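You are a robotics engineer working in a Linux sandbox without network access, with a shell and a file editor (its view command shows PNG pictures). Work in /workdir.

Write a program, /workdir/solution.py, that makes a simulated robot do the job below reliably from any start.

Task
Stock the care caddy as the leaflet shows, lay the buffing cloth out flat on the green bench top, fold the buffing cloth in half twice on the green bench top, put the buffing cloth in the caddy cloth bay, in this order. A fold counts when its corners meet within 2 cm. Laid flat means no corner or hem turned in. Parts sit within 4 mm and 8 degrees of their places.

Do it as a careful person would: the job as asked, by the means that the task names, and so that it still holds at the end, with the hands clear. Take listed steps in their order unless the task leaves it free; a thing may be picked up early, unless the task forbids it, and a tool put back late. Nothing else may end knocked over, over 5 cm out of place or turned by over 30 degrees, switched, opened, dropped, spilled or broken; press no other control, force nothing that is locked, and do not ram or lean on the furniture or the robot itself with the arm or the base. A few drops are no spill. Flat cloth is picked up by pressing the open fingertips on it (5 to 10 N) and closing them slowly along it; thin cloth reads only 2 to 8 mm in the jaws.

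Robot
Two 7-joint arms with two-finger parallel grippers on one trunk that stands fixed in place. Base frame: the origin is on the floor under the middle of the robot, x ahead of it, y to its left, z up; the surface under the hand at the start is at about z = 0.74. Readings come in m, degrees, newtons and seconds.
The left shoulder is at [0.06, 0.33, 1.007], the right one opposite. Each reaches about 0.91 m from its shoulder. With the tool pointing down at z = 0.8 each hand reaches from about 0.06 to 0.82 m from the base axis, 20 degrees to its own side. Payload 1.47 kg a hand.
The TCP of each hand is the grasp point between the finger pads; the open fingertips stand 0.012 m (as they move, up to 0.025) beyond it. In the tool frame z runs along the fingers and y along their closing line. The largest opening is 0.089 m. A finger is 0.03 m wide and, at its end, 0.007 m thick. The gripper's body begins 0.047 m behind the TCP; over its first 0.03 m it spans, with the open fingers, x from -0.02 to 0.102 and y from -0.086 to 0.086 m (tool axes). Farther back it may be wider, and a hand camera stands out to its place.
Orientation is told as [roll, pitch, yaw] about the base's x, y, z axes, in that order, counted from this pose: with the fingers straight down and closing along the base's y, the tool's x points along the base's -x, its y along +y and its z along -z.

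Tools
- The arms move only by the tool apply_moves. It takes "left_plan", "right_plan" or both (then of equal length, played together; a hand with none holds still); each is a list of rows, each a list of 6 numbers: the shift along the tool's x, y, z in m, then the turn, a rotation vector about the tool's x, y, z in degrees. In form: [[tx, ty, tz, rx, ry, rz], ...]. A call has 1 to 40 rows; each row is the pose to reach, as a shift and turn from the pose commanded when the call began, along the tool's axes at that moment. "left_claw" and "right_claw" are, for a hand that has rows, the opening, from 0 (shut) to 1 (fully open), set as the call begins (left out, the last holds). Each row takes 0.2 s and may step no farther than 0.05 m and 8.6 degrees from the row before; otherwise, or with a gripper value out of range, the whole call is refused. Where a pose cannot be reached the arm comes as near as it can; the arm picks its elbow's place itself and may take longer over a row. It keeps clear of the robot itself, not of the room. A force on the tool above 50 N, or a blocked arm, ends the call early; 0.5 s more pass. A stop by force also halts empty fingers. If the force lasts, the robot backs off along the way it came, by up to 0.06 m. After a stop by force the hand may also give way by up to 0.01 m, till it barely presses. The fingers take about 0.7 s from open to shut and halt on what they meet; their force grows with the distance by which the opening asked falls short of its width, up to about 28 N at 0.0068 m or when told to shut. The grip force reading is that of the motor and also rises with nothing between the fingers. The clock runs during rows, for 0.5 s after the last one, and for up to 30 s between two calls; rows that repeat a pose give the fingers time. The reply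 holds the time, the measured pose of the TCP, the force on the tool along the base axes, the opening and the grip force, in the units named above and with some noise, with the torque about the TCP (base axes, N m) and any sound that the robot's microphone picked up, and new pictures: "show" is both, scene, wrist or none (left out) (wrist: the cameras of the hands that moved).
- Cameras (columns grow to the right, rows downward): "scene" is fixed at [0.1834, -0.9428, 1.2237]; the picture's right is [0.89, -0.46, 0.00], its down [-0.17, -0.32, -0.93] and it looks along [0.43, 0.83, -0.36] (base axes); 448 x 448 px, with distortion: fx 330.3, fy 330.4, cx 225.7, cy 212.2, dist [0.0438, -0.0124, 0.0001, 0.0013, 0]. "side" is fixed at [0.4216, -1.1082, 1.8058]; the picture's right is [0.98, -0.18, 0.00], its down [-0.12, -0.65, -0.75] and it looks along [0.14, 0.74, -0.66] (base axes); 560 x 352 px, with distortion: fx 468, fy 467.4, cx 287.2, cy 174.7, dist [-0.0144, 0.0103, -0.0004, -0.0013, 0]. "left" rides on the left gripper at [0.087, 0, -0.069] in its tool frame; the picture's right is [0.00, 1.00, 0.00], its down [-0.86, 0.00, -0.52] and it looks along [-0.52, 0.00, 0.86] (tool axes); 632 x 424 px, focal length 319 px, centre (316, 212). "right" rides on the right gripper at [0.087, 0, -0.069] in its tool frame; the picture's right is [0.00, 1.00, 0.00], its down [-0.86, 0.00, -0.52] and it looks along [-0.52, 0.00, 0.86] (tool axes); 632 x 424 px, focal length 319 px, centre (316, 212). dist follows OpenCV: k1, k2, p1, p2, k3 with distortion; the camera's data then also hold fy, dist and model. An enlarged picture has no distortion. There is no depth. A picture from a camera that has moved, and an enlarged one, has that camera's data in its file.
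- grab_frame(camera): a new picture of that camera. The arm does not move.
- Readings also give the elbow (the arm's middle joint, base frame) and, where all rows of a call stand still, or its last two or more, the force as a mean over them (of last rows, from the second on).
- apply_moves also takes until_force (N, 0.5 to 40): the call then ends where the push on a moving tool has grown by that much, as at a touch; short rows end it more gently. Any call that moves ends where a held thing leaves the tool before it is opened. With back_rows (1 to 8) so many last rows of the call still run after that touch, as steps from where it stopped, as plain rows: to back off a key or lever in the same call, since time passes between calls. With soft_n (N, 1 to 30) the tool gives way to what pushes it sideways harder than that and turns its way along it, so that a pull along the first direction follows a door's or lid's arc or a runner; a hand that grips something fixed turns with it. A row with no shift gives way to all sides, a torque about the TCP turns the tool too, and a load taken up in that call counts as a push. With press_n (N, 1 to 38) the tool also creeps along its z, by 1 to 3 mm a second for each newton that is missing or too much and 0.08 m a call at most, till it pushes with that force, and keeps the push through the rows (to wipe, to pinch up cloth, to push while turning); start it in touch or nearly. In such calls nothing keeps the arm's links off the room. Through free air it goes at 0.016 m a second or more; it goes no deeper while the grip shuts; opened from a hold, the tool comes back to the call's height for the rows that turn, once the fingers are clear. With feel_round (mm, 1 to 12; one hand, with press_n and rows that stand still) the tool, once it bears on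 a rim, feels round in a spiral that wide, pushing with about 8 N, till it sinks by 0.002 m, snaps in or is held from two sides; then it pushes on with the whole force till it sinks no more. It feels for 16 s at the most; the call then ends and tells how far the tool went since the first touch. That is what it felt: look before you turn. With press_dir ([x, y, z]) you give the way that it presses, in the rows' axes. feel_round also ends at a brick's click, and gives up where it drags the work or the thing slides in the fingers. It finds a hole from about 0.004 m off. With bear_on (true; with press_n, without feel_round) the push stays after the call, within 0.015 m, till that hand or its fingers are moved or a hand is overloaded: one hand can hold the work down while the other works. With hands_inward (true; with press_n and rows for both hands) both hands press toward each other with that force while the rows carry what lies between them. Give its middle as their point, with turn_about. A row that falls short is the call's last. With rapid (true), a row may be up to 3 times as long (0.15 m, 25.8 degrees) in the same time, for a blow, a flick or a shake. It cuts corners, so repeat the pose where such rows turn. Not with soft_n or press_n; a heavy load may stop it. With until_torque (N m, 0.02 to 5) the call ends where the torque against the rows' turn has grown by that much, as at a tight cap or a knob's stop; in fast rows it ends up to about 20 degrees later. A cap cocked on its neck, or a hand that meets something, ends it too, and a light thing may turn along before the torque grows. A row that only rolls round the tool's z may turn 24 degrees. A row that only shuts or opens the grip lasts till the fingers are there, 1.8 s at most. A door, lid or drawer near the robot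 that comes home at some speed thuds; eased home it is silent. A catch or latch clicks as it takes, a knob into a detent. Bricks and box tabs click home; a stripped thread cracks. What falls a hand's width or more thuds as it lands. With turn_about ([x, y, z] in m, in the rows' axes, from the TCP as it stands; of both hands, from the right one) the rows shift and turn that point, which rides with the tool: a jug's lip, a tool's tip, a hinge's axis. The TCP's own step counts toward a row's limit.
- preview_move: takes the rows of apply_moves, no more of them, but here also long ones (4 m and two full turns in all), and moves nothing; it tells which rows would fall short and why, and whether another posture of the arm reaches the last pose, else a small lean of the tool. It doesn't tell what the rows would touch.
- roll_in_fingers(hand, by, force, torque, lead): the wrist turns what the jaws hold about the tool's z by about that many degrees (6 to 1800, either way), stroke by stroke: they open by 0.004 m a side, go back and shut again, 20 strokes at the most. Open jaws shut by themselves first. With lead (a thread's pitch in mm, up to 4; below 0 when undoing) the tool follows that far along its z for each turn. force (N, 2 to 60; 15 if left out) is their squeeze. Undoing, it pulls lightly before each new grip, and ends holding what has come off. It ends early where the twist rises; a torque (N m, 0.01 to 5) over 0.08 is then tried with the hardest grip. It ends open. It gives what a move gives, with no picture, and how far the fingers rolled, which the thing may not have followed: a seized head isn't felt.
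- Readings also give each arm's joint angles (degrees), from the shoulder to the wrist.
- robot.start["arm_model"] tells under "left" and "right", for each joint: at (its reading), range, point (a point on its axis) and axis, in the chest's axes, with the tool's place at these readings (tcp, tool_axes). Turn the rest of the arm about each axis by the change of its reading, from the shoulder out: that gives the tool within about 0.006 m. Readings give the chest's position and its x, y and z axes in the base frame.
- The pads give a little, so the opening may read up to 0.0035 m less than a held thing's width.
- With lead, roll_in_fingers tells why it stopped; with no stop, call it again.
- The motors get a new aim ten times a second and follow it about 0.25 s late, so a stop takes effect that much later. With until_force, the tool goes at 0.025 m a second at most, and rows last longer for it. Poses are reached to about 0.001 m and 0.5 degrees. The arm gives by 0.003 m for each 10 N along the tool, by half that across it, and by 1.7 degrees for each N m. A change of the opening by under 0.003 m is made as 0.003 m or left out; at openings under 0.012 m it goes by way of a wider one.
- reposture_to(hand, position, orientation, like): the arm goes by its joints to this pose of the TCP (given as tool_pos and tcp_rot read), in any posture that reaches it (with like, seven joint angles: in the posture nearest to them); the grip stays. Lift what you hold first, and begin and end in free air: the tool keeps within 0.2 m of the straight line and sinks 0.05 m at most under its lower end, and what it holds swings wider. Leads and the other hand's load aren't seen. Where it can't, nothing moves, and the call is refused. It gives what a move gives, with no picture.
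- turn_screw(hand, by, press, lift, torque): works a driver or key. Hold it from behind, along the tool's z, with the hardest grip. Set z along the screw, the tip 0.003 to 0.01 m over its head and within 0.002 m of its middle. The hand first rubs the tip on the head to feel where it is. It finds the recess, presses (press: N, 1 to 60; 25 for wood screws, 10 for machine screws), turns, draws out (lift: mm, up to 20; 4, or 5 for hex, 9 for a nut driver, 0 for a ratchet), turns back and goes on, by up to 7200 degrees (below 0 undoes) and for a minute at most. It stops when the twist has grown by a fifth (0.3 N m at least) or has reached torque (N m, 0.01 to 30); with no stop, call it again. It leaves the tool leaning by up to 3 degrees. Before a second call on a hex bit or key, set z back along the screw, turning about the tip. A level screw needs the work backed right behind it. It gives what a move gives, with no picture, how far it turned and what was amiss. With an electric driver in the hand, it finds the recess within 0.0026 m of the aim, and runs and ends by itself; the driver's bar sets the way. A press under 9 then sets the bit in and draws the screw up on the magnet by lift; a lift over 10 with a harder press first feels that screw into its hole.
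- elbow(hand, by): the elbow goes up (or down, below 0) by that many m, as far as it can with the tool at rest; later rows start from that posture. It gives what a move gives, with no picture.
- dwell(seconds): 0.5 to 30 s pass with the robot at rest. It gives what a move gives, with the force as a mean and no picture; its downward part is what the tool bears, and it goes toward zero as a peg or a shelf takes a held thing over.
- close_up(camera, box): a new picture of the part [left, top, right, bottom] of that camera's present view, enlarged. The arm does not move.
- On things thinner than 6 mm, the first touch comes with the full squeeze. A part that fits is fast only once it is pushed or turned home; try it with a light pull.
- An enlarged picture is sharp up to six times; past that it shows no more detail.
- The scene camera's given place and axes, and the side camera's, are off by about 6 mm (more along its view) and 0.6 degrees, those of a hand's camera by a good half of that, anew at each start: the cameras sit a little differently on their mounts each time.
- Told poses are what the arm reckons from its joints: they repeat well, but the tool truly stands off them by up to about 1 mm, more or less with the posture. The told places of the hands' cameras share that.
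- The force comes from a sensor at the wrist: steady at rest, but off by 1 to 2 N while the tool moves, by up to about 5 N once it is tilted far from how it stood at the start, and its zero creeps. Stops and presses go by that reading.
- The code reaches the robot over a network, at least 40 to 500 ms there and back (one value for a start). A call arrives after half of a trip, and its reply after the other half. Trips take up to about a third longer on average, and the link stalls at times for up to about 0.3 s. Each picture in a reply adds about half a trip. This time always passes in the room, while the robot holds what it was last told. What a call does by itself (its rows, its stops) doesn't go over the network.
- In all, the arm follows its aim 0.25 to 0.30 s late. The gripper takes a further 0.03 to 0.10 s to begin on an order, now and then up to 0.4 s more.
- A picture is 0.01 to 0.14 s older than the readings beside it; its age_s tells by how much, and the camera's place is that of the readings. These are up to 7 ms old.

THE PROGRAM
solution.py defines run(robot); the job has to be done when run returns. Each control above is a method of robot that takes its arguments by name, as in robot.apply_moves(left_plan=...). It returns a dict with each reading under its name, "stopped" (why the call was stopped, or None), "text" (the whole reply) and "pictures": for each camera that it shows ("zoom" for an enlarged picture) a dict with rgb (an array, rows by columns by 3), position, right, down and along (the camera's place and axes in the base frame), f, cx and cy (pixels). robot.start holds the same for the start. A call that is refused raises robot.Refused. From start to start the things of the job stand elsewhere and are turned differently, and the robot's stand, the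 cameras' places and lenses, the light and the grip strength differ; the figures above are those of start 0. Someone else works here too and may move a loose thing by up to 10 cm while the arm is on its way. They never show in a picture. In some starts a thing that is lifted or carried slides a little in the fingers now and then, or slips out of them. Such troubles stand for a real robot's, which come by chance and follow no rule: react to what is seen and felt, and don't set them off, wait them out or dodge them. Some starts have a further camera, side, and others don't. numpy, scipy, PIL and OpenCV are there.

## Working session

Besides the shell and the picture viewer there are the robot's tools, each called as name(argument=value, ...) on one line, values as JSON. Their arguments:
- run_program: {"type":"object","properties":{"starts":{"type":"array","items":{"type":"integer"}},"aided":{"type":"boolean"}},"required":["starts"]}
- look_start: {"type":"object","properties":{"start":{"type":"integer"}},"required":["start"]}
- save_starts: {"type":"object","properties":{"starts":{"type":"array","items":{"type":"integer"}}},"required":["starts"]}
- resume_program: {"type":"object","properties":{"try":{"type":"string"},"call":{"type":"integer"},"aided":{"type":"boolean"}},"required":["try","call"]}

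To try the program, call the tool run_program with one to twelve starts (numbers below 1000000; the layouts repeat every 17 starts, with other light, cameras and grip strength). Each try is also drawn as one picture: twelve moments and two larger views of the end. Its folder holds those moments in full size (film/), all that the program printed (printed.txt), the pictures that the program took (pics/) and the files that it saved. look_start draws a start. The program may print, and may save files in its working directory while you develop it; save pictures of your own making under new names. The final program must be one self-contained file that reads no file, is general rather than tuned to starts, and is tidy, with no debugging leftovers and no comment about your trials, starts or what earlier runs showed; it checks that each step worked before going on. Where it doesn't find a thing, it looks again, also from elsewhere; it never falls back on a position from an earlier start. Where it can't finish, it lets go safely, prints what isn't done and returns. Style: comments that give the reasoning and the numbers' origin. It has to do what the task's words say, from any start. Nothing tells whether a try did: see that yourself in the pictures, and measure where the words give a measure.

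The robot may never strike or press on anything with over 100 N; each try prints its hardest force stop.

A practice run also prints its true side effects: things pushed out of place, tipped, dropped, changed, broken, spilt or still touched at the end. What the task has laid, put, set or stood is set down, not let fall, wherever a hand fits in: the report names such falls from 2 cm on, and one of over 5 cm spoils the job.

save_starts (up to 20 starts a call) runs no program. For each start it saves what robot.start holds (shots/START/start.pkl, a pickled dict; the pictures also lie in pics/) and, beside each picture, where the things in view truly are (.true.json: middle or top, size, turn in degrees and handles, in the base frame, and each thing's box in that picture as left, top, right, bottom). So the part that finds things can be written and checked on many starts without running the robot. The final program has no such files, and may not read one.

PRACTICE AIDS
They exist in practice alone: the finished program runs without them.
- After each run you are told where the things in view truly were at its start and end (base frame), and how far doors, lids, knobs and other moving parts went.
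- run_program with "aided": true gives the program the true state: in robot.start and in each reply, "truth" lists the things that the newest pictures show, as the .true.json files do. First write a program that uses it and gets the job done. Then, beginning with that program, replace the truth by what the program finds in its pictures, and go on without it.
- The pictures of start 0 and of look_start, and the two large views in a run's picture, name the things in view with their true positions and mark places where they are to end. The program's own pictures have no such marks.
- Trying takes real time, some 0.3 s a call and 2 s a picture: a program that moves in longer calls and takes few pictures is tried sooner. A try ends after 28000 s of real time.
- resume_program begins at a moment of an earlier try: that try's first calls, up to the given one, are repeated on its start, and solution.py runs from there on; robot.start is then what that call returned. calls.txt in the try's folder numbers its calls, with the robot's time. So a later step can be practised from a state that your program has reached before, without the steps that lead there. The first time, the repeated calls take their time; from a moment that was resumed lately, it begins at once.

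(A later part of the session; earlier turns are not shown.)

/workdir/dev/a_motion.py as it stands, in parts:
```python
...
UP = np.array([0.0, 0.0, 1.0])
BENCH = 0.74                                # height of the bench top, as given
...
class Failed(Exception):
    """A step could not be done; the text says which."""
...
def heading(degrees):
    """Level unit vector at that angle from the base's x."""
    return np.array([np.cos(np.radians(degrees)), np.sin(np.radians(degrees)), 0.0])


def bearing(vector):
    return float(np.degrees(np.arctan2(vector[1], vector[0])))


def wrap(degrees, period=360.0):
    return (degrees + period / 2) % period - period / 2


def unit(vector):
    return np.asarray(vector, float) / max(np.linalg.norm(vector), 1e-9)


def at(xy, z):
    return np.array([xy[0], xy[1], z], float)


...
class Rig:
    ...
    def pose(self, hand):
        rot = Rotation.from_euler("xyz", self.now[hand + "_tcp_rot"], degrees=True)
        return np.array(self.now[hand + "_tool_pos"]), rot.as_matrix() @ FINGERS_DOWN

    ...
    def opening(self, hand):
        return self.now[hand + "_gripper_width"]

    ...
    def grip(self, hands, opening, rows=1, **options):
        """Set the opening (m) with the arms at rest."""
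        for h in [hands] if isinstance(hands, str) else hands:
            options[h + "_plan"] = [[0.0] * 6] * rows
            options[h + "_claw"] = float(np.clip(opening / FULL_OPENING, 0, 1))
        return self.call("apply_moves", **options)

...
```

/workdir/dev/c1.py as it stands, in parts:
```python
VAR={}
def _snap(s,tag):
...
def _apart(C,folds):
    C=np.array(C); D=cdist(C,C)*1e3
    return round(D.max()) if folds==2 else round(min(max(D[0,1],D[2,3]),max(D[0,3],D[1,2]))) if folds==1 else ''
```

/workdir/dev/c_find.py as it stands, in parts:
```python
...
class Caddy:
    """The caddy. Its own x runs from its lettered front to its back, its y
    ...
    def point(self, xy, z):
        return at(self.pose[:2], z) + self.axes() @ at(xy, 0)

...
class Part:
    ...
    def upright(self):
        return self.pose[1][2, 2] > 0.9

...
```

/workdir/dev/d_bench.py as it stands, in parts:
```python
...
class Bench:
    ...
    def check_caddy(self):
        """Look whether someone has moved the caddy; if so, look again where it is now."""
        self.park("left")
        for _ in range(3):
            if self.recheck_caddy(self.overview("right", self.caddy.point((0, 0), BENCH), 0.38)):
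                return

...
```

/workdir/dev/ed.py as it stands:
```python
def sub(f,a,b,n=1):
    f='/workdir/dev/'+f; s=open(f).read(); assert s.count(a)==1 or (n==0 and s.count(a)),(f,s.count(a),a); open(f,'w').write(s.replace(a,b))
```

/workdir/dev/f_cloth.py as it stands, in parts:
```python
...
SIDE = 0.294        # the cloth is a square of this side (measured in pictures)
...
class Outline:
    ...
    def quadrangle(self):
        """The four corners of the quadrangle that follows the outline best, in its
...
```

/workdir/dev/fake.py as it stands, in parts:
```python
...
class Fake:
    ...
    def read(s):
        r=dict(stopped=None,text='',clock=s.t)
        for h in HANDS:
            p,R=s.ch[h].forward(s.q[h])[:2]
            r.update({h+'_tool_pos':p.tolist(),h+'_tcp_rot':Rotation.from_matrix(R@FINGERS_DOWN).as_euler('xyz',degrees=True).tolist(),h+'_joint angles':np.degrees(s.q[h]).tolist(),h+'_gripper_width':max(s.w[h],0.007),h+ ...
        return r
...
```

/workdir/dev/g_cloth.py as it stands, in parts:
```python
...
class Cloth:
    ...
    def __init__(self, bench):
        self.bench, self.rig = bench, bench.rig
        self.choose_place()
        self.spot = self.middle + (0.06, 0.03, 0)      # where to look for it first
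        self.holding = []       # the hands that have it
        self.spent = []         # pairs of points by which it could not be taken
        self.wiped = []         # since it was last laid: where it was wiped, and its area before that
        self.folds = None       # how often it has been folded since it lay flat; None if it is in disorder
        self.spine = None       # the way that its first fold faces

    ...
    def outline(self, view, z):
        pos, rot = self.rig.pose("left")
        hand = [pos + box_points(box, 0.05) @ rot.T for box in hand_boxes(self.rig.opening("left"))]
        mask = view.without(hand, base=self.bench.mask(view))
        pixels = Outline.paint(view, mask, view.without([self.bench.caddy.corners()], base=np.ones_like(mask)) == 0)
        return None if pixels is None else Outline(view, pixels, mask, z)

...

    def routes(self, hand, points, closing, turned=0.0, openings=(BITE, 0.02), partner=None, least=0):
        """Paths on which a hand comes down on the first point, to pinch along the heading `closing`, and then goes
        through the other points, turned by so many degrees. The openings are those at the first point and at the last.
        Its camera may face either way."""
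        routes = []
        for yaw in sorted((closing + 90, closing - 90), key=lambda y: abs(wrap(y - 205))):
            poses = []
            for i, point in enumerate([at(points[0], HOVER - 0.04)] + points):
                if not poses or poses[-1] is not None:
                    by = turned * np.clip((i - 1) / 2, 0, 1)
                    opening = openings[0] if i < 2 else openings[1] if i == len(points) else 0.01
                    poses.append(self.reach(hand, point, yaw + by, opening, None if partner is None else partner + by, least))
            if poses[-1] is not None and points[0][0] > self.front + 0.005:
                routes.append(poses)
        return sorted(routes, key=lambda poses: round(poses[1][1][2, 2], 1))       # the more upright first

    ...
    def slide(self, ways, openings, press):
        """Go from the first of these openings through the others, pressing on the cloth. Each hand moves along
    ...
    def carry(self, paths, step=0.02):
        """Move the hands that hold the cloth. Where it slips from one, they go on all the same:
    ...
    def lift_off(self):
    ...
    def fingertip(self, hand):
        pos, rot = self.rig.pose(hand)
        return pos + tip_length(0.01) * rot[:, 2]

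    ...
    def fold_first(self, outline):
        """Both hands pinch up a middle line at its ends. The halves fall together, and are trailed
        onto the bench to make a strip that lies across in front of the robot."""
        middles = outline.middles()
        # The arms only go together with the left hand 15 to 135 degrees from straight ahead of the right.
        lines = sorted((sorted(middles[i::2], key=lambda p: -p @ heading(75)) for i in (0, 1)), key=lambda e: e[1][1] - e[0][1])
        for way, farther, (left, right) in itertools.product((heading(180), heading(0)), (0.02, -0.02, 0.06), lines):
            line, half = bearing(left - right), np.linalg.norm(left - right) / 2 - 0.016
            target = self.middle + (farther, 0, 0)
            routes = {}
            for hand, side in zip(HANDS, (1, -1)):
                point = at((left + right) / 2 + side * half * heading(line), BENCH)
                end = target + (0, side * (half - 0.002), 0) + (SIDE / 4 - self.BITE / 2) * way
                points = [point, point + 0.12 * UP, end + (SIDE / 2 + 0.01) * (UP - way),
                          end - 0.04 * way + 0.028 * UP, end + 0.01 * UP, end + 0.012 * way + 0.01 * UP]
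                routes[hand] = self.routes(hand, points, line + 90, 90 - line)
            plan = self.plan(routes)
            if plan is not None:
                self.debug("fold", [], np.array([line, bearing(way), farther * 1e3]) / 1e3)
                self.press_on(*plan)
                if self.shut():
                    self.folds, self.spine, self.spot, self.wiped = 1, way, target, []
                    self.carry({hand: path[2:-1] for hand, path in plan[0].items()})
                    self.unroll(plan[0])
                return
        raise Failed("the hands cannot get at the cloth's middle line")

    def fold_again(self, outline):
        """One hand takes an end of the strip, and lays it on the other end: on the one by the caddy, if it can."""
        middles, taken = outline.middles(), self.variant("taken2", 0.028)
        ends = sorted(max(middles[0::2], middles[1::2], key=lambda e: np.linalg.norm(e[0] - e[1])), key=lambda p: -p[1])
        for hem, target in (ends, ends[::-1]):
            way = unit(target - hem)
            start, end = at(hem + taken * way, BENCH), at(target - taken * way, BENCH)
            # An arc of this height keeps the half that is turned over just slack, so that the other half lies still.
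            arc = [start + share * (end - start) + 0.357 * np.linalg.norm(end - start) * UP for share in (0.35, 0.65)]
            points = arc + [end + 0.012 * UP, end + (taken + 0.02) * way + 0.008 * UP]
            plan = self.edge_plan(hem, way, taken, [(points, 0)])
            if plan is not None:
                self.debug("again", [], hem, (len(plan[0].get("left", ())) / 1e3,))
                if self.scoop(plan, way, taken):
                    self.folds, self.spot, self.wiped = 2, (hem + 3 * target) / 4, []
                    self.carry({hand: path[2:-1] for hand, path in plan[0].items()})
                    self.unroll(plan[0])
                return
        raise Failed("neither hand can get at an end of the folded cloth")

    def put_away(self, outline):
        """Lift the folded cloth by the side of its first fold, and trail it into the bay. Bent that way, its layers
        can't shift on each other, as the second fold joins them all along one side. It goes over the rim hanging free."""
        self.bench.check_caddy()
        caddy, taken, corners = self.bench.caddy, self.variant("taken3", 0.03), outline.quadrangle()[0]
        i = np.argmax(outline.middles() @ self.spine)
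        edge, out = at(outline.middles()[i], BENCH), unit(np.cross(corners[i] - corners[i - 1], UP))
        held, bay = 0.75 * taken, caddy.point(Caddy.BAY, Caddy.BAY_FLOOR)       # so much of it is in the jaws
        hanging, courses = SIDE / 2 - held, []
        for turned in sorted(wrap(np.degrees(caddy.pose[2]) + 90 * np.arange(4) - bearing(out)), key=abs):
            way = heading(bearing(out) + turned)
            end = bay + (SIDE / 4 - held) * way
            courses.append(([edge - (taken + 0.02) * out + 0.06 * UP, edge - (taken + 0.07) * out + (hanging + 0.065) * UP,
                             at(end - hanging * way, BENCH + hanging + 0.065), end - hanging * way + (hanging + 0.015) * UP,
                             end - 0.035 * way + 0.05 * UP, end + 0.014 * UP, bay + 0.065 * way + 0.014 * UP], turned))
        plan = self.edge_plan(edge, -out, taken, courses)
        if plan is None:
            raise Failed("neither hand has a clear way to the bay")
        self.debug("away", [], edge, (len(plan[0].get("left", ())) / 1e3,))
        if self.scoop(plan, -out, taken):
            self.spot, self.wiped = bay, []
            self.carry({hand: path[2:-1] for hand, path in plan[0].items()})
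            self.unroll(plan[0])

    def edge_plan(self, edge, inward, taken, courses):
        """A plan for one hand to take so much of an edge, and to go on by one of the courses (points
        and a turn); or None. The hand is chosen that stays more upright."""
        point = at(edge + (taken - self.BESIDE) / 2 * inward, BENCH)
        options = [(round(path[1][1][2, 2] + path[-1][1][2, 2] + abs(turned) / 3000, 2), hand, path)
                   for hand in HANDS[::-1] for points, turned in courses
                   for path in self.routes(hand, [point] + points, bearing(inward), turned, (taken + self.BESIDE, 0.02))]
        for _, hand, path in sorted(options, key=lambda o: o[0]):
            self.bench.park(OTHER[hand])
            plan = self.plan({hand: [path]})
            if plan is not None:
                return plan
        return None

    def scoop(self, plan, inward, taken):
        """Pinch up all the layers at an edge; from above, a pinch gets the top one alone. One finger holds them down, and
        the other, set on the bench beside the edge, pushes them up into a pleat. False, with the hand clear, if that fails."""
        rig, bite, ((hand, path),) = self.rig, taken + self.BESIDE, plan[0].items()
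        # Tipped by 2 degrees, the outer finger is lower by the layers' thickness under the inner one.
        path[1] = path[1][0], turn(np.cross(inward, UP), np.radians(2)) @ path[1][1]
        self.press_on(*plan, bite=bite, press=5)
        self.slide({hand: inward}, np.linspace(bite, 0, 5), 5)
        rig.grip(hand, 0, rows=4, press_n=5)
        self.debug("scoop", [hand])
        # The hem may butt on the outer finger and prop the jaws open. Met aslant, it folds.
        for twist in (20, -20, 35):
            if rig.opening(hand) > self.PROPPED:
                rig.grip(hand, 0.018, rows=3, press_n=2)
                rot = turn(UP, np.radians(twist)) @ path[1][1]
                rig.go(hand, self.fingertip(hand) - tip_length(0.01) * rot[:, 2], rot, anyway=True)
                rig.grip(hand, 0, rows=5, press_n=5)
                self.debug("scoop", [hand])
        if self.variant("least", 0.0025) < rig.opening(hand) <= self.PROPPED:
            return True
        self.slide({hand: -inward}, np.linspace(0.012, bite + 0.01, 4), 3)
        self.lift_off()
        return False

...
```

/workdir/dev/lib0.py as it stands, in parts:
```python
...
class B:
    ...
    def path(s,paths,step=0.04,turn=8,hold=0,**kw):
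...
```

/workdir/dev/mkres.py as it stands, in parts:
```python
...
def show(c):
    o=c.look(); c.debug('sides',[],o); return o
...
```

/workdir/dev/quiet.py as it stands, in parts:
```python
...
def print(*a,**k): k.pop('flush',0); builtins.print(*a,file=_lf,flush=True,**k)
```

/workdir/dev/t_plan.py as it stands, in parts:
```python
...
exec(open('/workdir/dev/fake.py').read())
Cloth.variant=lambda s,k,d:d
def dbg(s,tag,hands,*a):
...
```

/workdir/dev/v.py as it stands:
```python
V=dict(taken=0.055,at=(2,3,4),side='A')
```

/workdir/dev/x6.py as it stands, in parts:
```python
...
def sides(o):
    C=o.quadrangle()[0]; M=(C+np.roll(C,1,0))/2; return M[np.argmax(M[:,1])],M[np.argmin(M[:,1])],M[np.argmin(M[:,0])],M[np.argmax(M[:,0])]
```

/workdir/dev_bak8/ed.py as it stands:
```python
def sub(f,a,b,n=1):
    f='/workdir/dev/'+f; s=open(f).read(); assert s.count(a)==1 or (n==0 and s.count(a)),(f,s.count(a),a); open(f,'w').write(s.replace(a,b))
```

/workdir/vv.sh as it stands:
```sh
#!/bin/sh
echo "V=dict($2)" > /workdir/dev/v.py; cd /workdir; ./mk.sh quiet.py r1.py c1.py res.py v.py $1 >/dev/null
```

```bash
cd /workdir && cp -r dev dev_bak9 && cat > /tmp/e.py <<'EOF'
exec(open('/workdir/dev/ed.py').read())
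s=open('/workdir/dev/g_cloth.py').read()
a=s.index('    def put_away(self, outline):'); b=s.index('    def edge_plan(')
s=s[:a]+'''    def put_away(self, outline):
        """Lift the folded cloth by a deep bite at a fold, the last one if it can be, which wraps all the layers. Hanging,
        they fan out. So their hems are drawn over the caddy's rim, which combs them together, and trailed into the bay."""
        self.bench.check_caddy()
        caddy, corners, middles = self.bench.caddy, outline.quadrangle()[0], outline.middles()
        taken, bay = self.variant("taken3", 0.055), caddy.point(Caddy.BAY, Caddy.BAY_FLOOR)
        hanging = SIDE / 2 - taken
        for spine in self.spines[::-1]:
            i = np.argmax(middles @ spine)
            edge, out, courses = at(middles[i], BENCH), unit(np.cross(corners[i] - corners[i - 1], UP)), []
            # It can come in from the left or from the front: the leaflet and the bottles stand on the other sides.
            for way in (heading(np.degrees(caddy.pose[2]) + angle) for angle in (-90, 0)):
                rim, end = at(bay - Caddy.BAY_HALF * way, Caddy.TOP), bay + (SIDE / 4 - taken) * way
                comb = rim + (hanging - 0.015) * UP
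                courses.append(([edge - (taken + 0.02) * out + 0.06 * UP, edge - (taken + 0.06) * out + (hanging + 0.045) * UP,
                                 comb - 0.05 * way, comb + 0.04 * way, rim + (hanging + 0.003) * (0.8 * way + 0.6 * UP),
                                 end - 0.015 * way + 0.045 * UP, end, end + taken / 2 * way], wrap(bearing(way) - bearing(out))))
            plan = self.edge_plan(edge, -out, taken, courses, taken)
            if plan is not None:
                (hand, path), = plan[0].items()
                way = unit(at(path[-1][0] - path[-2][0], 0))
                self.debug("away", [], edge, (len(plan[0].get("left", ())) / 1e3, bearing(out) / 1e3, bearing(way) / 1e3))
                if self.scoop(plan, -out, taken, thickest=0.02):
                    self.spot, self.wiped = bay, []
                    self.carry({hand: path[2:-2] + [(path[-2][0] + 0.012 * UP, path[-2][1])]})
                    self.debug("laid", self.holding)
                    # The bite is undone as it was made, which spreads the pleat out again.
                    self.rig.grip(hand, 0, rows=4, press_n=3)
                    self.slide({hand: way}, np.linspace(0.005, taken, 4), 3)
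                    self.lift_off()
                return
        raise Failed("neither hand has a clear way to the bay")

'''+s[b:]
open('/workdir/dev/g_cloth.py','w').write(s)
sub('g_cloth.py','def edge_plan(self, edge, inward, taken, courses):','def edge_plan(self, edge, inward, taken, courses, last_opening):')
sub('g_cloth.py','(taken + self.BESIDE, 0.02))]','(taken + self.BESIDE, last_opening))]')
sub('g_cloth.py','plan = self.edge_plan(hem, way, taken, [(points, 0)])','plan = self.edge_plan(hem, way, taken, [(points, 0)], 0.02)')
sub('g_cloth.py','def scoop(self, plan, inward, taken):','def scoop(self, plan, inward, taken, thickest):')
sub('g_cloth.py','if rig.opening(hand) > self.PROPPED:','if rig.opening(hand) > thickest:')
sub('g_cloth.py','< rig.opening(hand) <= self.PROPPED:','< rig.opening(hand) <= thickest:')
sub('g_cloth.py','''if self.scoop(plan, way, taken):
                    self.folds, self.spot, self.wiped = 2, (hem + 3 * target) / 4, []''','''if self.scoop(plan, way, taken, self.PROPPED):
                    self.folds, self.spot, self.wiped = 2, (hem + 3 * target) / 4, []
                    self.spines.append(-way)''')
sub('g_cloth.py','self.folds, self.spine, self.spot, self.wiped = 1, way, target, []','self.folds, self.spines, self.spot, self.wiped = 1, [way], target, []')
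sub('g_cloth.py','self.spine = None       # the way that its first fold faces','self.spines = []        # the ways that its folds face')
sub('g_cloth.py','''lays it on the other end: on the one by the caddy, if it can."""''','''lays it on the other end: the right on the left, so that the fold faces the caddy."""''')
sub('g_cloth.py','key=lambda e: np.linalg.norm(e[0] - e[1])), key=lambda p: -p[1])','key=lambda e: np.linalg.norm(e[0] - e[1])), key=lambda p: p[1])')
EOF
python3 /tmp/e.py && cat dev/fake.py | head -40 && (for k in "0 1 2" "5 7 8" "10 11 12" "15 14 13"; do F=1 python3 dev/t_plan.py $k > /tmp/plan_$(echo $k | tr ' ' _).txt 2>&1 & done; wait; cat /tmp/plan_*_*.txt)
```

```text
# kinematic stand-in for the robot, for trying plans offline
import sys,pickle,glob,json,time
exec(''.join(open(f).read() for f in sorted(glob.glob('/workdir/dev/[a-h]_*.py'))))
np.set_printoptions(precision=3,suppress=True,linewidth=170)
class Fake:
    def __init__(s,n):
        s.start=pickle.load(open(f'/workdir/shots/{n}/start.pkl','rb')); s.T={}
        for f in glob.glob(f'/workdir/shots/{n}/pics/*.true.json'):
            for t in json.load(open(f))['things']: s.T[t['name']]=t
        s.ch={h:Chain(s.start['arm_model'][h],np.array(s.start['chest position'])) for h in HANDS}
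        s.q={h:np.radians(s.start[h+'_joint angles']) for h in HANDS}; s.w={h:0.089 for h in HANDS}; s.t=0; s.rep=0
    def read(s):
        r=dict(stopped=None,text='',clock=s.t)
        for h in HANDS:
            p,R=s.ch[h].forward(s.q[h])[:2]
            r.update({h+'_tool_pos':p.tolist(),h+'_tcp_rot':Rotation.from_matrix(R@FINGERS_DOWN).as_euler('xyz',degrees=True).tolist(),h+'_joint angles':np.degrees(s.q[h]).tolist(),h+'_gripper_width':max(s.w[h],0.007),h+'_wrist_force':[0,0,0]})
        return r
    def apply_moves(s,**k):
        for h in HANDS:
            if h+'_plan' in k:
                p,R=s.ch[h].forward(s.q[h])[:2]; rows=k[h+'_plan']
                if k.get('until_force')==2.0: rows=rows[:3]
                for row in rows:
                    q=s.ch[h].solve(s.q[h],p+R@row[:3],R@Rotation.from_rotvec(row[3:],degrees=True).as_matrix(),rounds=20); s.q[h]=s.q[h] if q is None else q
                if h+'_claw' in k: s.w[h]=k[h+'_claw']*0.089
        s.t+=0.2*len(rows)+0.7
        return s.read()
    def reposture_to(s,hand,position,orientation,like):
        s.q[hand]=np.radians(like); s.t+=2; s.rep+=1; return s.read()
def setup(n):
    r=Fake(n); b=Bench(r); g=b.rig; c=r.T['care caddy']['centre']; b.caddy=Caddy([c[0],c[1],0]); b.front=c[0]-0.254; g.wall_y=c[1]+0.667
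    for p in b.parts: p.pose=p.seat(b.caddy); p.seated=True
    b.get_ready()
    b.park('left'); return r,b,g

start 0 0.278 0.014 [ 0.762 -0.12   0.247]
  fold1 view [-0.02 -0.01]  [90, 180, 20]   r:yaw270 ln0 sw-0 l:yaw270 ln0 sw-42   r:yaw270 ln0 sw0 l:yaw270 ln0 sw-38 -> None cpu1.2 sim28 rep2
  fold2 view [0.06 0.  ]  [6]   l:yaw180 ln2 sw-30   l:yaw180 ln0 sw-21 -> None cpu1.0 sim33 rep0
  bay view [ 0.06 -0.08]  [10, -90, 0]   l:yaw180 ln2 sw-38   l:yaw270 ln0 sw-68 -> None cpu2.9 sim45 rep3
start 1 0.378 0.014 [ 0.827 -0.004  0.382]
  fold1 view [-0.02 -0.01]  [90, 180, 20]   r:yaw270 ln0 sw0 l:yaw270 ln0 sw-33   r:yaw270 ln0 sw-0 l:yaw270 ln0 sw-31 -> None cpu1.6 sim28 rep2
  fold2 view [-0.03  0.  ]  [6]   l:yaw180 ln2 sw-32   l:yaw180 ln0 sw-27 -> None cpu2.3 sim37 rep2
  bay view [-0.02 -0.01]  [0, -90, 0]   r:yaw180 ln10 sw5   r:yaw270 ln0 sw-7 -> None cpu8.3 sim48 rep4
start 2 0.328 0.014 [ 0.795 -0.02  -0.157]
  fold1 view [-0.02 -0.01]  [90, 180, 20]   r:yaw270 ln0 sw-0 l:yaw270 ln0 sw-32   r:yaw270 ln0 sw0 l:yaw270 ln0 sw-29 -> None cpu1.7 sim28 rep2
  fold2 view [-0.02 -0.01]  [6]   l:yaw180 ln2 sw-32   l:yaw180 ln0 sw-26 -> None cpu2.0 sim34 rep1
  bay view [ 0.06 -0.05]  [0, -90, 0]   r:yaw180 ln2 sw-1   r:yaw270 ln0 sw-5 -> None cpu4.4 sim45 rep3
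start 10 0.428 0.014 [ 0.885 -0.14   0.232]
  fold1 view [-0.02 -0.01]  [90, 180, 20]   r:yaw270 ln0 sw-0 l:yaw270 ln0 sw-32   r:yaw270 ln0 sw-0 l:yaw270 ln0 sw-31 -> None cpu2.2 sim28 rep2
  fold2 view [-0.03  0.  ]  [6]   l:yaw180 ln2 sw-31   l:yaw180 ln0 sw-28 -> None cpu2.6 sim37 rep2
  bay view [-0.03 -0.08]  [0, -90, 0]   r:yaw179 ln20 sw6   r:yaw270 ln0 sw-15 -> None cpu9.1 sim47 rep4
start 11 0.378 0.114 [0.837 0.076 0.247]
  fold1 view [-0.02 -0.09]  [90, 180, 20]   r:yaw270 ln0 sw0 l:yaw270 ln0 sw-33   r:yaw270 ln0 sw-0 l:yaw270 ln0 sw-31 -> None cpu3.2 sim27 rep2
  fold2 view [-0.02 -0.01]  [6]   l:yaw180 ln2 sw-37   l:yaw180 ln0 sw-35 -> None cpu3.3 sim35 rep1
  bay view [-0.02 -0.09]  [10, -90, 0]   l:yaw180 ln2 sw-33   l:yaw270 ln0 sw-58 -> None cpu6.2 sim47 rep3
start 12 0.278 0.214 [0.72  0.064 0.314]
  fold1 view [-0.02 -0.09]  [90, 180, 20]   r:yaw270 ln0 sw0 l:yaw270 ln0 sw-30   r:yaw270 ln0 sw-0 l:yaw270 ln0 sw-27 -> None cpu2.0 sim28 rep2
  fold2 view [-0.02 -0.09]  [6]   l:yaw180 ln2 sw-31   l:yaw180 ln0 sw-28 -> None cpu1.7 sim34 rep1
  bay view [-0.02 -0.17]  [10, -90, 0]   l:yaw180 ln2 sw-28   l:yaw270 ln0 sw-65 -> None cpu3.5 sim46 rep3
start 15 0.228 0.064 [0.654 0.028 0.105]
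  fold1 view [ 0.06 -0.05]  [90, 180, 20]   r:yaw270 ln0 sw0 l:yaw270 ln0 sw-44   r:yaw270 ln0 sw0 l:yaw270 ln0 sw-41 -> None cpu1.6 sim26 rep1
  fold2 view [-0.02 -0.01]  [6]   l:yaw180 ln2 sw-32   l:yaw180 ln0 sw-20 -> None cpu2.5 sim32 rep0
  bay view [-0.02 -0.09]  [10, -90, 0]   l:yaw180 ln2 sw-28   l:yaw270 ln0 sw-66 -> None cpu3.5 sim43 rep2
start 14 0.428 0.014 [ 0.86  -0.016 -0.12 ]
  fold1 view [-0.02 -0.01]  [90, 180, 20]   r:yaw270 ln0 sw-0 l:yaw270 ln0 sw-32   r:yaw270 ln0 sw-0 l:yaw270 ln0 sw-31 -> None cpu2.0 sim28 rep2
  fold2 view [-0.03  0.  ]  [6]   l:yaw180 ln2 sw-31   l:yaw180 ln0 sw-28 -> None cpu2.1 sim37 rep2
  bay view [-0.03 -0.08]  [0, -90, 0]   r:yaw179 ln20 sw6   r:yaw270 ln0 sw-15 -> None cpu8.7 sim47 rep4
start 13 0.378 0.114 [ 0.821 -0.016  0.045]
  fold1 view [-0.02 -0.09]  [90, 180, 20]   r:yaw270 ln0 sw0 l:yaw270 ln0 sw-33   r:yaw270 ln0 sw-0 l:yaw270 ln0 sw-31 -> None cpu2.3 sim28 rep2
  fold2 view [-0.02 -0.01]  [6]   l:yaw180 ln2 sw-37   l:yaw180 ln0 sw-35 -> None cpu2.6 sim35 rep1
  bay view [-0.02 -0.09]  [10, -90, 0]   l:yaw180 ln2 sw-33   l:yaw270 ln0 sw-58 -> None cpu3.4 sim47 rep3
start 5 0.278 0.064 [ 0.737  0.028 -0.015]
  fold1 view [ 0.06 -0.05]  [90, 180, 20]   r:yaw270 ln0 sw-0 l:yaw270 ln0 sw-49   r:yaw270 ln0 sw0 l:yaw270 ln0 sw-47 -> None cpu2.1 sim25 rep1
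  fold2 view [-0.02 -0.01]  [6]   l:yaw180 ln2 sw-38   l:yaw180 ln0 sw-29 -> None cpu2.6 sim32 rep0
  bay view [-0.02 -0.09]  [10, -90, 0]   l:yaw180 ln2 sw-35   l:yaw270 ln0 sw-67 -> None cpu4.4 sim43 rep2
start 7 0.278 0.114 [ 0.745 -0.06  -0.007]
  fold1 view [-0.03 -0.08]  [90, 180, 20]   r:yaw270 ln0 sw-0 l:yaw270 ln0 sw-39   r:yaw270 ln0 sw-0 l:yaw270 ln0 sw-35 -> None cpu1.3 sim26 rep1
  fold2 view [-0.02 -0.01]  [6]   l:yaw180 ln2 sw-31   l:yaw180 ln0 sw-24 -> None cpu3.5 sim32 rep0
  bay view [-0.02 -0.09]  [10, -90, 0]   l:yaw180 ln2 sw-28   l:yaw270 ln0 sw-63 -> None cpu4.0 sim46 rep3
start 8 0.328 0.064 [ 0.713 -0.112 -0.037]
  fold1 view [-0.02 -0.01]  [90, 180, 20]   r:yaw270 ln0 sw-0 l:yaw270 ln0 sw-32   r:yaw270 ln0 sw-0 l:yaw270 ln0 sw-29 -> None cpu1.7 sim28 rep2
  fold2 view [-0.02 -0.01]  [6]   l:yaw180 ln2 sw-34   l:yaw180 ln0 sw-29 -> None cpu2.9 sim34 rep1
  bay view [-0.02 -0.09]  [10, -90, 0]   l:yaw180 ln2 sw-29   l:yaw270 ln0 sw-58 -> None cpu4.7 sim44 rep2
```

```bash
cd /workdir && cat > /tmp/e.py <<'EOF'
exec(open('/workdir/dev/ed.py').read())
sub('g_cloth.py','openings=(BITE, 0.02), partner=None, least=0):','openings=(BITE, 0.02), partner=None, least=0, turning=(1, 3)):')
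sub('g_cloth.py','''through the other points, turned by so many degrees. The openings are those at the first point and at the last.
        Its camera may face either way."""''','''through the other points, turned by so many degrees between the two that `turning` numbers. The openings
        are those at the first point and at the last. Its camera may face either way."""''')
sub('g_cloth.py','by = turned * np.clip((i - 1) / 2, 0, 1)','by = np.interp(i, turning, (0, turned))')
sub('g_cloth.py','''        and a turn); or None. The hand is chosen that stays more upright."""''','''        and a turn, made when the cloth hangs free); or None. The hand is chosen that stays more upright."""''')
sub('g_cloth.py','''[point] + points, bearing(inward), turned, (taken + self.BESIDE, last_opening))]''','''[point] + points, bearing(inward), turned, openings, turning=(3, 4))]''')
sub('g_cloth.py','''        point = at(edge + (taken - self.BESIDE) / 2 * inward, BENCH)
''','''        point, openings = at(edge + (taken - self.BESIDE) / 2 * inward, BENCH), (taken + self.BESIDE, last_opening)
''')
sub('g_cloth.py','''for angle in (-90, 0)):''','''for angle in self.variant("ways", (-90, 0))):''')
EOF
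python3 /tmp/e.py && sed -i 's/^Cloth.variant=lambda s,k,d:d/VAR=eval(os.environ.get("VAR","{}")); Cloth.variant=lambda s,k,d:VAR.get(k,d)/' dev/t_plan.py && (for k in "0 1 2" "5 7 8" "10 11 12" "15 14 13"; do VAR="dict(ways=(-90,))" F=1 python3 dev/t_plan.py $k > /tmp/plan_$(echo $k | tr ' ' _).txt 2>&1 & done; wait; cat /tmp/plan_*_*.txt | grep -e start -e bay); cat dev/x22.py; cat dev/mkres.py dev/res.py dev/rows.py; nproc
```

```text
start 0 0.278 0.014 [ 0.762 -0.12   0.247]
  bay view [ 0.06 -0.08] FAILED neither hand has a clear way to the bay cpu3.0 sim15 rep3
start 1 0.378 0.014 [ 0.827 -0.004  0.382]
  bay view [-0.02 -0.01] FAILED neither hand has a clear way to the bay cpu5.8 sim18 rep4
start 2 0.328 0.014 [ 0.795 -0.02  -0.157]
  bay view [ 0.06 -0.05] FAILED neither hand has a clear way to the bay cpu3.5 sim13 rep2
start 10 0.428 0.014 [ 0.885 -0.14   0.232]
  bay view [-0.03 -0.08] FAILED neither hand has a clear way to the bay cpu7.5 sim17 rep4
start 11 0.378 0.114 [0.837 0.076 0.247]
  bay view [-0.02 -0.09] FAILED neither hand has a clear way to the bay cpu6.1 sim15 rep3
start 12 0.278 0.214 [0.72  0.064 0.314]
  bay view [-0.02 -0.17] FAILED neither hand has a clear way to the bay cpu3.4 sim15 rep3
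start 15 0.228 0.064 [0.654 0.028 0.105]
  bay view [-0.02 -0.09] FAILED neither hand has a clear way to the bay cpu4.1 sim13 rep2
start 14 0.428 0.014 [ 0.86  -0.016 -0.12 ]
  bay view [-0.03 -0.08] FAILED neither hand has a clear way to the bay cpu7.3 sim17 rep4
start 13 0.378 0.114 [ 0.821 -0.016  0.045]
  bay view [-0.02 -0.09] FAILED neither hand has a clear way to the bay cpu4.0 sim15 rep3
start 5 0.278 0.064 [ 0.737  0.028 -0.015]
  bay view [-0.02 -0.09] FAILED neither hand has a clear way to the bay cpu2.4 sim13 rep2
start 7 0.278 0.114 [ 0.745 -0.06  -0.007]
  bay view [-0.02 -0.09] FAILED neither hand has a clear way to the bay cpu5.9 sim15 rep3
start 8 0.328 0.064 [ 0.713 -0.112 -0.037]
  bay view [-0.02 -0.09] FAILED neither hand has a clear way to the bay cpu4.3 sim13 rep2
SNAP=V.get('snap',('shut','laid')); WRIST=V.get('wrist',('laid','open')); VAR.update(V)
def rest(c,b,g):
    c.folds=V.get('folds'); c.spot=np.array(V.get('spot',c.spot))
    try: c.stow(); print('DONE')
    except Failed: show(c)

def two(c,b,g):
    c.folds=1; c.fold_again(show(c)); c.put_away(show(c)); show(c)
def one(c,b,g):
    c.folds=2; c.put_away(show(c)); show(c)
# mkres.py RUN/S@CALL=fn ... -> dev/res.py : benches as those runs knew them, picked by the clock
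exec(open('/workdir/dev/ld.py').read())
import os
R=[]
for spec in sys.argv[1:]:
    spec,fn=spec.split('='); run,call=spec.split('@'); run=run.replace('/','_start'); n=int(run.split('start')[1]); call=int(call)
    t=float([l for l in open(f'runs/{run}/calls.txt') if l.split()[0]==str(call)][0].split()[1])
    ds=[pickle.load(open(f,'rb')) for f in sorted(glob.glob(f'runs/{run}/p*r.pkl'))]; d=([x for x in ds if x['read']['clock']<=t+1] or ds)[-1]
    g,vs,T=shot(n%17); lf=Leaflet.find(vs); c0=T['care caddy']['centre']; c=d['truth'].get('care caddy') or T['care caddy']
    sp=(d['truth'].get('buffing cloth') or T['buffing cloth'])['centre']
    R.append((t,fn,[c['centre'][0],c['centre'][1],float(np.radians(c['yaw']+90))],c0[0]-0.254,c0[1]+0.667,lf.tolist(),d['mount'].tolist(),'side' in g.robot.start['pictures'],list(sp)))
open('/workdir/dev/res.py','w').write(f'''
RES={R!r}
def run(robot):
    b=Bench.__new__(Bench); g=b.rig=Rig(robot); b.steps=leaflet_steps(); b.parts=sum(b.steps,[])
    t=g.call('dwell',seconds=0.5)['clock']; _,fn,cad,b.front,g.wall_y,lf,mt,g.hasside,sp=min(RES,key=lambda r:abs(r[0]+1-t))
    b.caddy=Caddy(cad); b.leaflet=np.array(lf); g.obstacles=Leaflet.blocks(b.leaflet); g.mount['right']=np.array(mt)
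    for p in b.parts: p.pose=p.seat(b.caddy); p.seated=True
    c=Cloth(b); c.spot=at(sp,BENCH); print(fn,time.strftime('%X'))
    try: globals()[fn](c,b,g)
    except Exception: print(traceback.format_exc()[-900:])
    print('rt',round(time.time()-g.t0),g.now['clock']-t,time.strftime('%X'))
def show(c):
    o=c.look(); c.debug('sides',[],o); return o
''')
print([r[:2] for r in R])

RES=[(517.4, 'comb', [0.532, -0.152, 0.0], 0.278, 0.515, [0.7370000000000003, 0.02800000000000047, -0.015], [-0.0006025385603911164, 0.0015134259915892847, -0.0008131601533500452, -0.004874527635987485, -0.00693219206878348, -0.003967921543264763], True, [0.494, 0.123, 0.745]), (412.3, 'comb', [0.582, -0.202, 0.0], 0.32799999999999996, 0.465, [0.7950000000000004, -0.019999999999999574, -0.15721975511965977], [-0.0017631498604575861, -0.003125851746071797, -0.0036970261173708578, -0.0016833186144210362, -0.004354119888630835, -0.002287636646796725], True, [0.591, 0.251, 0.745])]
def run(robot):
    b=Bench.__new__(Bench); g=b.rig=Rig(robot); b.steps=leaflet_steps(); b.parts=sum(b.steps,[])
    t=g.call('dwell',seconds=0.5)['clock']; _,fn,cad,b.front,g.wall_y,lf,mt,g.hasside,sp=min(RES,key=lambda r:abs(r[0]+1-t))
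    b.caddy=Caddy(cad); b.leaflet=np.array(lf); g.obstacles=Leaflet.blocks(b.leaflet); g.mount['right']=np.array(mt)
    for p in b.parts: p.pose=p.seat(b.caddy); p.seated=True
    c=Cloth(b); c.spot=at(sp,BENCH); print(fn,time.strftime('%X'))
    try: globals()[fn](c,b,g)
    except Exception: print(traceback.format_exc()[-900:])
    print('rt',round(time.time()-g.t0),g.now['clock']-t,time.strftime('%X'))
def show(c):
    o=c.look(); c.debug('sides',[],o); return o
# rows.py RUN/S ... : per run one row of close-ups/snapshots and the last top view
exec(open('/workdir/dev/ld.py').read())
import os
rows=[]; W,H=map(int,os.environ.get('S','300x200').split('x'))
for spec in sys.argv[1:]:
    run=glob.glob('runs/'+(spec.replace('/','_start') if '/' in spec else spec+'_*'))[0]; row=[]; first=not os.environ.get('FIRST')
    for f in sorted(glob.glob(run+'/[wx]*.pkl')+glob.glob(run+'/p*r.pkl'),key=lambda f:int(os.path.basename(f)[1:4])):
        b=os.path.basename(f)
        if b[0]=='p':
            v=load(f)
            if v.f<345: continue
            if first: first=False; continue
            o=outline_of(v); im=draw_outline(v,o,v.d['truth'].get('buffing cloth',{}).get('own_corners'),size=H,span=max(0.21,np.ptp(o.points,axis=0).max()+0.04)); im=np.hstack([im,np.zeros((H,W-H,3),np.uint8)])
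        else: im=cv2.resize(pickle.load(open(f,'rb'))['pic']['rgb'][:,:,::-1],(W,H),interpolation=cv2.INTER_AREA)
        cv2.putText(im,spec+' '+b[1:-4],(4,16),0,0.5,(255,255,255),2); row.append(im)
    n=1980//W; rows+=[row[k:k+n] for k in range(0,len(row),n)]
    print(spec,''.join(l[:230].rstrip()+'\n' for l in list(open(run+'/log.txt'))[1:] if not l.startswith('rt')))
n=max(map(len,rows)); montage([x for r in rows for x in r+[r[0]*0]*(n-len(r))],n,size=(W,H))
2
```

```bash
cd /workdir && cat > dev/x26.py <<'EOF'
SNAP=V.get('snap',()); WRIST=V.get('wrist',('scoop',)); VAR.update(V)
def tr(c,tag,h):
    g=c.rig; _snap(c,tag); t=g.truth['buffing cloth']; f=c.fingertip(h)
    print(tag,np.round((np.array(t['own_corners'])-f)*1e3).astype(int).tolist(),_apart(t['own_corners'],2),g.opening(h))
def stepwise(c):
    old=c.carry
    def carry(paths,**k):
        (h,P),=paths.items()
        for i,p in enumerate(P):
            old({h:[p]},**k)
            if i in V.get('at',(1,3,6)): tr(c,f'c{i}',h)
    c.carry=carry
def away(c,b,g):
    print(V); c.folds=2; b.check_caddy=lambda:None; o=show(c); t=np.mean(g.truth['buffing cloth']['own_corners'],0)
    if V.get('step',1): stepwise(c)
    c.spines=[heading(180),heading(90*np.sign(o.centre[1]-t[1]))][:V.get('n',2)]; c.put_away(o); show(c)
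EOF
python3 dev/mkres.py 068/5@320=away 060/2@255=away && ./vv.sh x26.py "n=2"
```

```text
[(517.4, 'away'), (412.3, 'away')]
```

resume_program(try="060_start2", call=255, aided=true)

```text
start 2: the program ran to its end; ended at 467 s after 39 calls; force stops 0; side effects: none; picture: runs/081_start2/film.png
truly, at the start (base frame, m): guitar polish bottle middle [0.354, -0.129, 0.796], turned 0.0 degrees; lemon oil bottle middle [0.486, 0.029, 0.789], turned -49.0 degrees; fret paste tin middle [0.429, -0.204, 0.753], turned -172.0 degrees; string cleaner stick middle [0.405, -0.314, 0.78], turned -56.0 degrees; fret eraser middle [0.359, 0.0, 0.754], turned -66.0 degrees; dusting brush middle [0.546, 0.051, 0.79], turned -124.0 degrees; buffing cloth middle [0.515, 0.221, 0.758], its own corners [[0.478, 0.229, 0.741], [0.504, 0.122, 0.741], [0.451, 0.195, 0.745], [0.596, 0.329, 0.741]], 23% lying open; green bench top top [0.727, 0.035, 0.74], turned 90.0 degrees; caddy cloth bay top [0.582, -0.136, 0.746], turned 90.0 degrees; care caddy middle [0.582, -0.202, 0.757], turned -90.0 degrees
truly, at the end (base frame, m): guitar polish bottle middle [0.648, -0.329, 0.804], turned 0.0 degrees; lemon oil bottle middle [0.648, -0.261, 0.797], turned 10.0 degrees; fret paste tin middle [0.581, -0.33, 0.775], turned -13.0 degrees; string cleaner stick middle [0.586, -0.261, 0.788], turned 34.0 degrees; fret eraser middle [0.516, -0.329, 0.774], turned -90.0 degrees; dusting brush middle [0.523, -0.26, 0.798], turned -84.0 degrees; buffing cloth middle [0.588, -0.137, 0.752], its own corners [[0.523, -0.063, 0.752], [0.534, -0.067, 0.753], [0.523, -0.061, 0.747], [0.525, -0.06, 0.75]], 26% lying open; green bench top top [0.727, 0.035, 0.74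], turned 90.0 degrees; caddy cloth bay top [0.582, -0.136, 0.746], turned 90.0 degrees; care caddy middle [0.582, -0.202, 0.757], turned -90.0 degrees
```

resume_program(try="068_start5", call=320, aided=true)

```text
start 5: the program ran to its end; ended at 568 s after 39 calls; force stops 0; side effects: none; picture: runs/082_start5/film.png
truly, at the start (base frame, m): guitar polish bottle middle [0.313, -0.271, 0.796], turned -43.0 degrees; lemon oil bottle middle [0.381, -0.307, 0.789], turned 110.0 degrees; fret paste tin middle [0.362, -0.105, 0.753], turned -145.0 degrees; string cleaner stick middle [0.324, -0.195, 0.78], turned -144.0 degrees; fret eraser middle [0.461, 0.058, 0.754], turned -138.0 degrees; dusting brush middle [0.373, -0.033, 0.79], turned -64.0 degrees; buffing cloth middle [0.484, 0.199, 0.76], its own corners [[0.437, 0.175, 0.741], [0.488, 0.11, 0.741], [0.421, 0.15, 0.763], [0.538, 0.288, 0.744]], 21% lying open; green bench top top [0.677, 0.085, 0.74], turned 90.0 degrees; caddy cloth bay top [0.532, -0.086, 0.746], turned 90.0 degrees; care caddy middle [0.532, -0.152, 0.757], turned -90.0 degrees; care kit leaflet middle [0.835, -0.106, 0.873], turned -90.0 degrees
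truly, at the end (base frame, m): guitar polish bottle middle [0.599, -0.28, 0.804], turned -39.0 degrees; lemon oil bottle middle [0.598, -0.212, 0.797], turned 179.0 degrees; fret paste tin middle [0.531, -0.28, 0.775], turned -55.0 degrees; string cleaner stick middle [0.535, -0.212, 0.788], turned -144.0 degrees; fret eraser middle [0.465, -0.277, 0.774], turned -90.0 degrees; dusting brush middle [0.473, -0.209, 0.798], turned -104.0 degrees; buffing cloth middle [0.529, -0.083, 0.754], its own corners [[0.464, -0.15, 0.747], [0.471, -0.133, 0.747], [0.471, -0.156, 0.767], [0.456, -0.147, 0.757]], 23% lying open; green bench top top [0.677, 0.085, 0.74], turned 90.0 degrees; caddy cloth bay top [0.532, -0.086, 0.746], turned 90.0 degrees; care caddy middle [0.532, -0.152, 0.757], turned -90.0 degrees; care kit leaflet middle [0.835, -0.106, 0.873], turned -90.0 degrees
```

```bash
cd /workdir && S=320x240 python3 dev/rows.py 081 082
```

```text
081 {'n': 2}
#5 t=416 LOOK folds=2 open=0.26 whole=True sides [148, 147, 151, 156] stray 7 mid [589, 252] truth [[659, 327, 746], [654, 319, 747], [658, 319, 741], [661, 321, 745]] 0.27 0.76 apart 9
#6 t=423 away [590, 177, 740] [10, -91, -13]
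#16 t=437 scoop l[593, 231, 743] yaw178 ln2 sw-30 F[-0.6, -0.4, 5.0] w11.2
c1 [[70, 22, -98], [67, 23, -84], [61, 3, -110], [56, 15, -106]] 33 0.0103
c3 [[-56, 73, -77], [-49, 69, -70], [-56, 74, -83], [-55, 75, -79]] 16 0.0096
c6 [[-77, 73, -9], [-66, 69, -7], [-77, 75, -13], [-75, 76, -10]] 14 0.0096
#28 t=452 laid l[600, -136, 760] yaw270 ln0 sw-49 F[-0.3, 0.7, 2.2] w9.6
   ! 31 left hand out of reach, approached as far as the arm can: row 1 (row 1: the arm is stretched; short by 0.005 m and 0.0 degrees)
   ! 32 left hand out of reach, approached as far as the arm can: row 1 (row 1: the arm is stretched; short by 0.008 m and 0.0 degrees)
#39 t=467 LOOK folds=2 open=0.23 whole=True sides [10769, 141, 3098, 13861] stray 10622 mid [588, -137] truth [[523, -63, 752], [534, -67, 753], [523, -61, 747], [525, -60, 750]] 0.26 0.768 apart 14

082 {'n': 2}
#5 t=521 LOOK folds=2 open=0.25 whole=True sides [148, 147, 147, 149] stray 4 mid [493, 125] truth [[564, 57, 743], [567, 57, 741], [560, 54, 753], [564, 51, 750]] 0.25 0.756 apart 14
#6 t=526 away [493, 199, 740] [10, 91, -13]
#15 t=539 scoop l[497, 143, 743] yaw182 ln2 sw-29 F[0.3, 0.9, 5.2] w6.0
c1 [[59, 10, -100], [55, 13, -108], [68, -23, -86], [64, -21, -102]] 44 0.006
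c3 [[-23, -51, -75], [-15, -43, -87], [-61, -66, -68], [-29, -46, -83]] 55 0.0053
c6 [[-87, -62, -14], [-81, -46, -14], [-76, -68, 5], [-95, -60, -3]] 29 0.0053
#27 t=552 laid l[552, -87, 761] yaw90 ln0 sw-29 F[0.9, -0.3, 3.4] w5.3
#39 t=568 LOOK folds=2 open=0.22 whole=True sides [153, 143, 143, 117] stray 9 mid [525, -85] truth [[464, -150, 747], [471, -133, 747], [471, -156, 767], [456, -147, 757]] 0.23 0.774 apart 30
```

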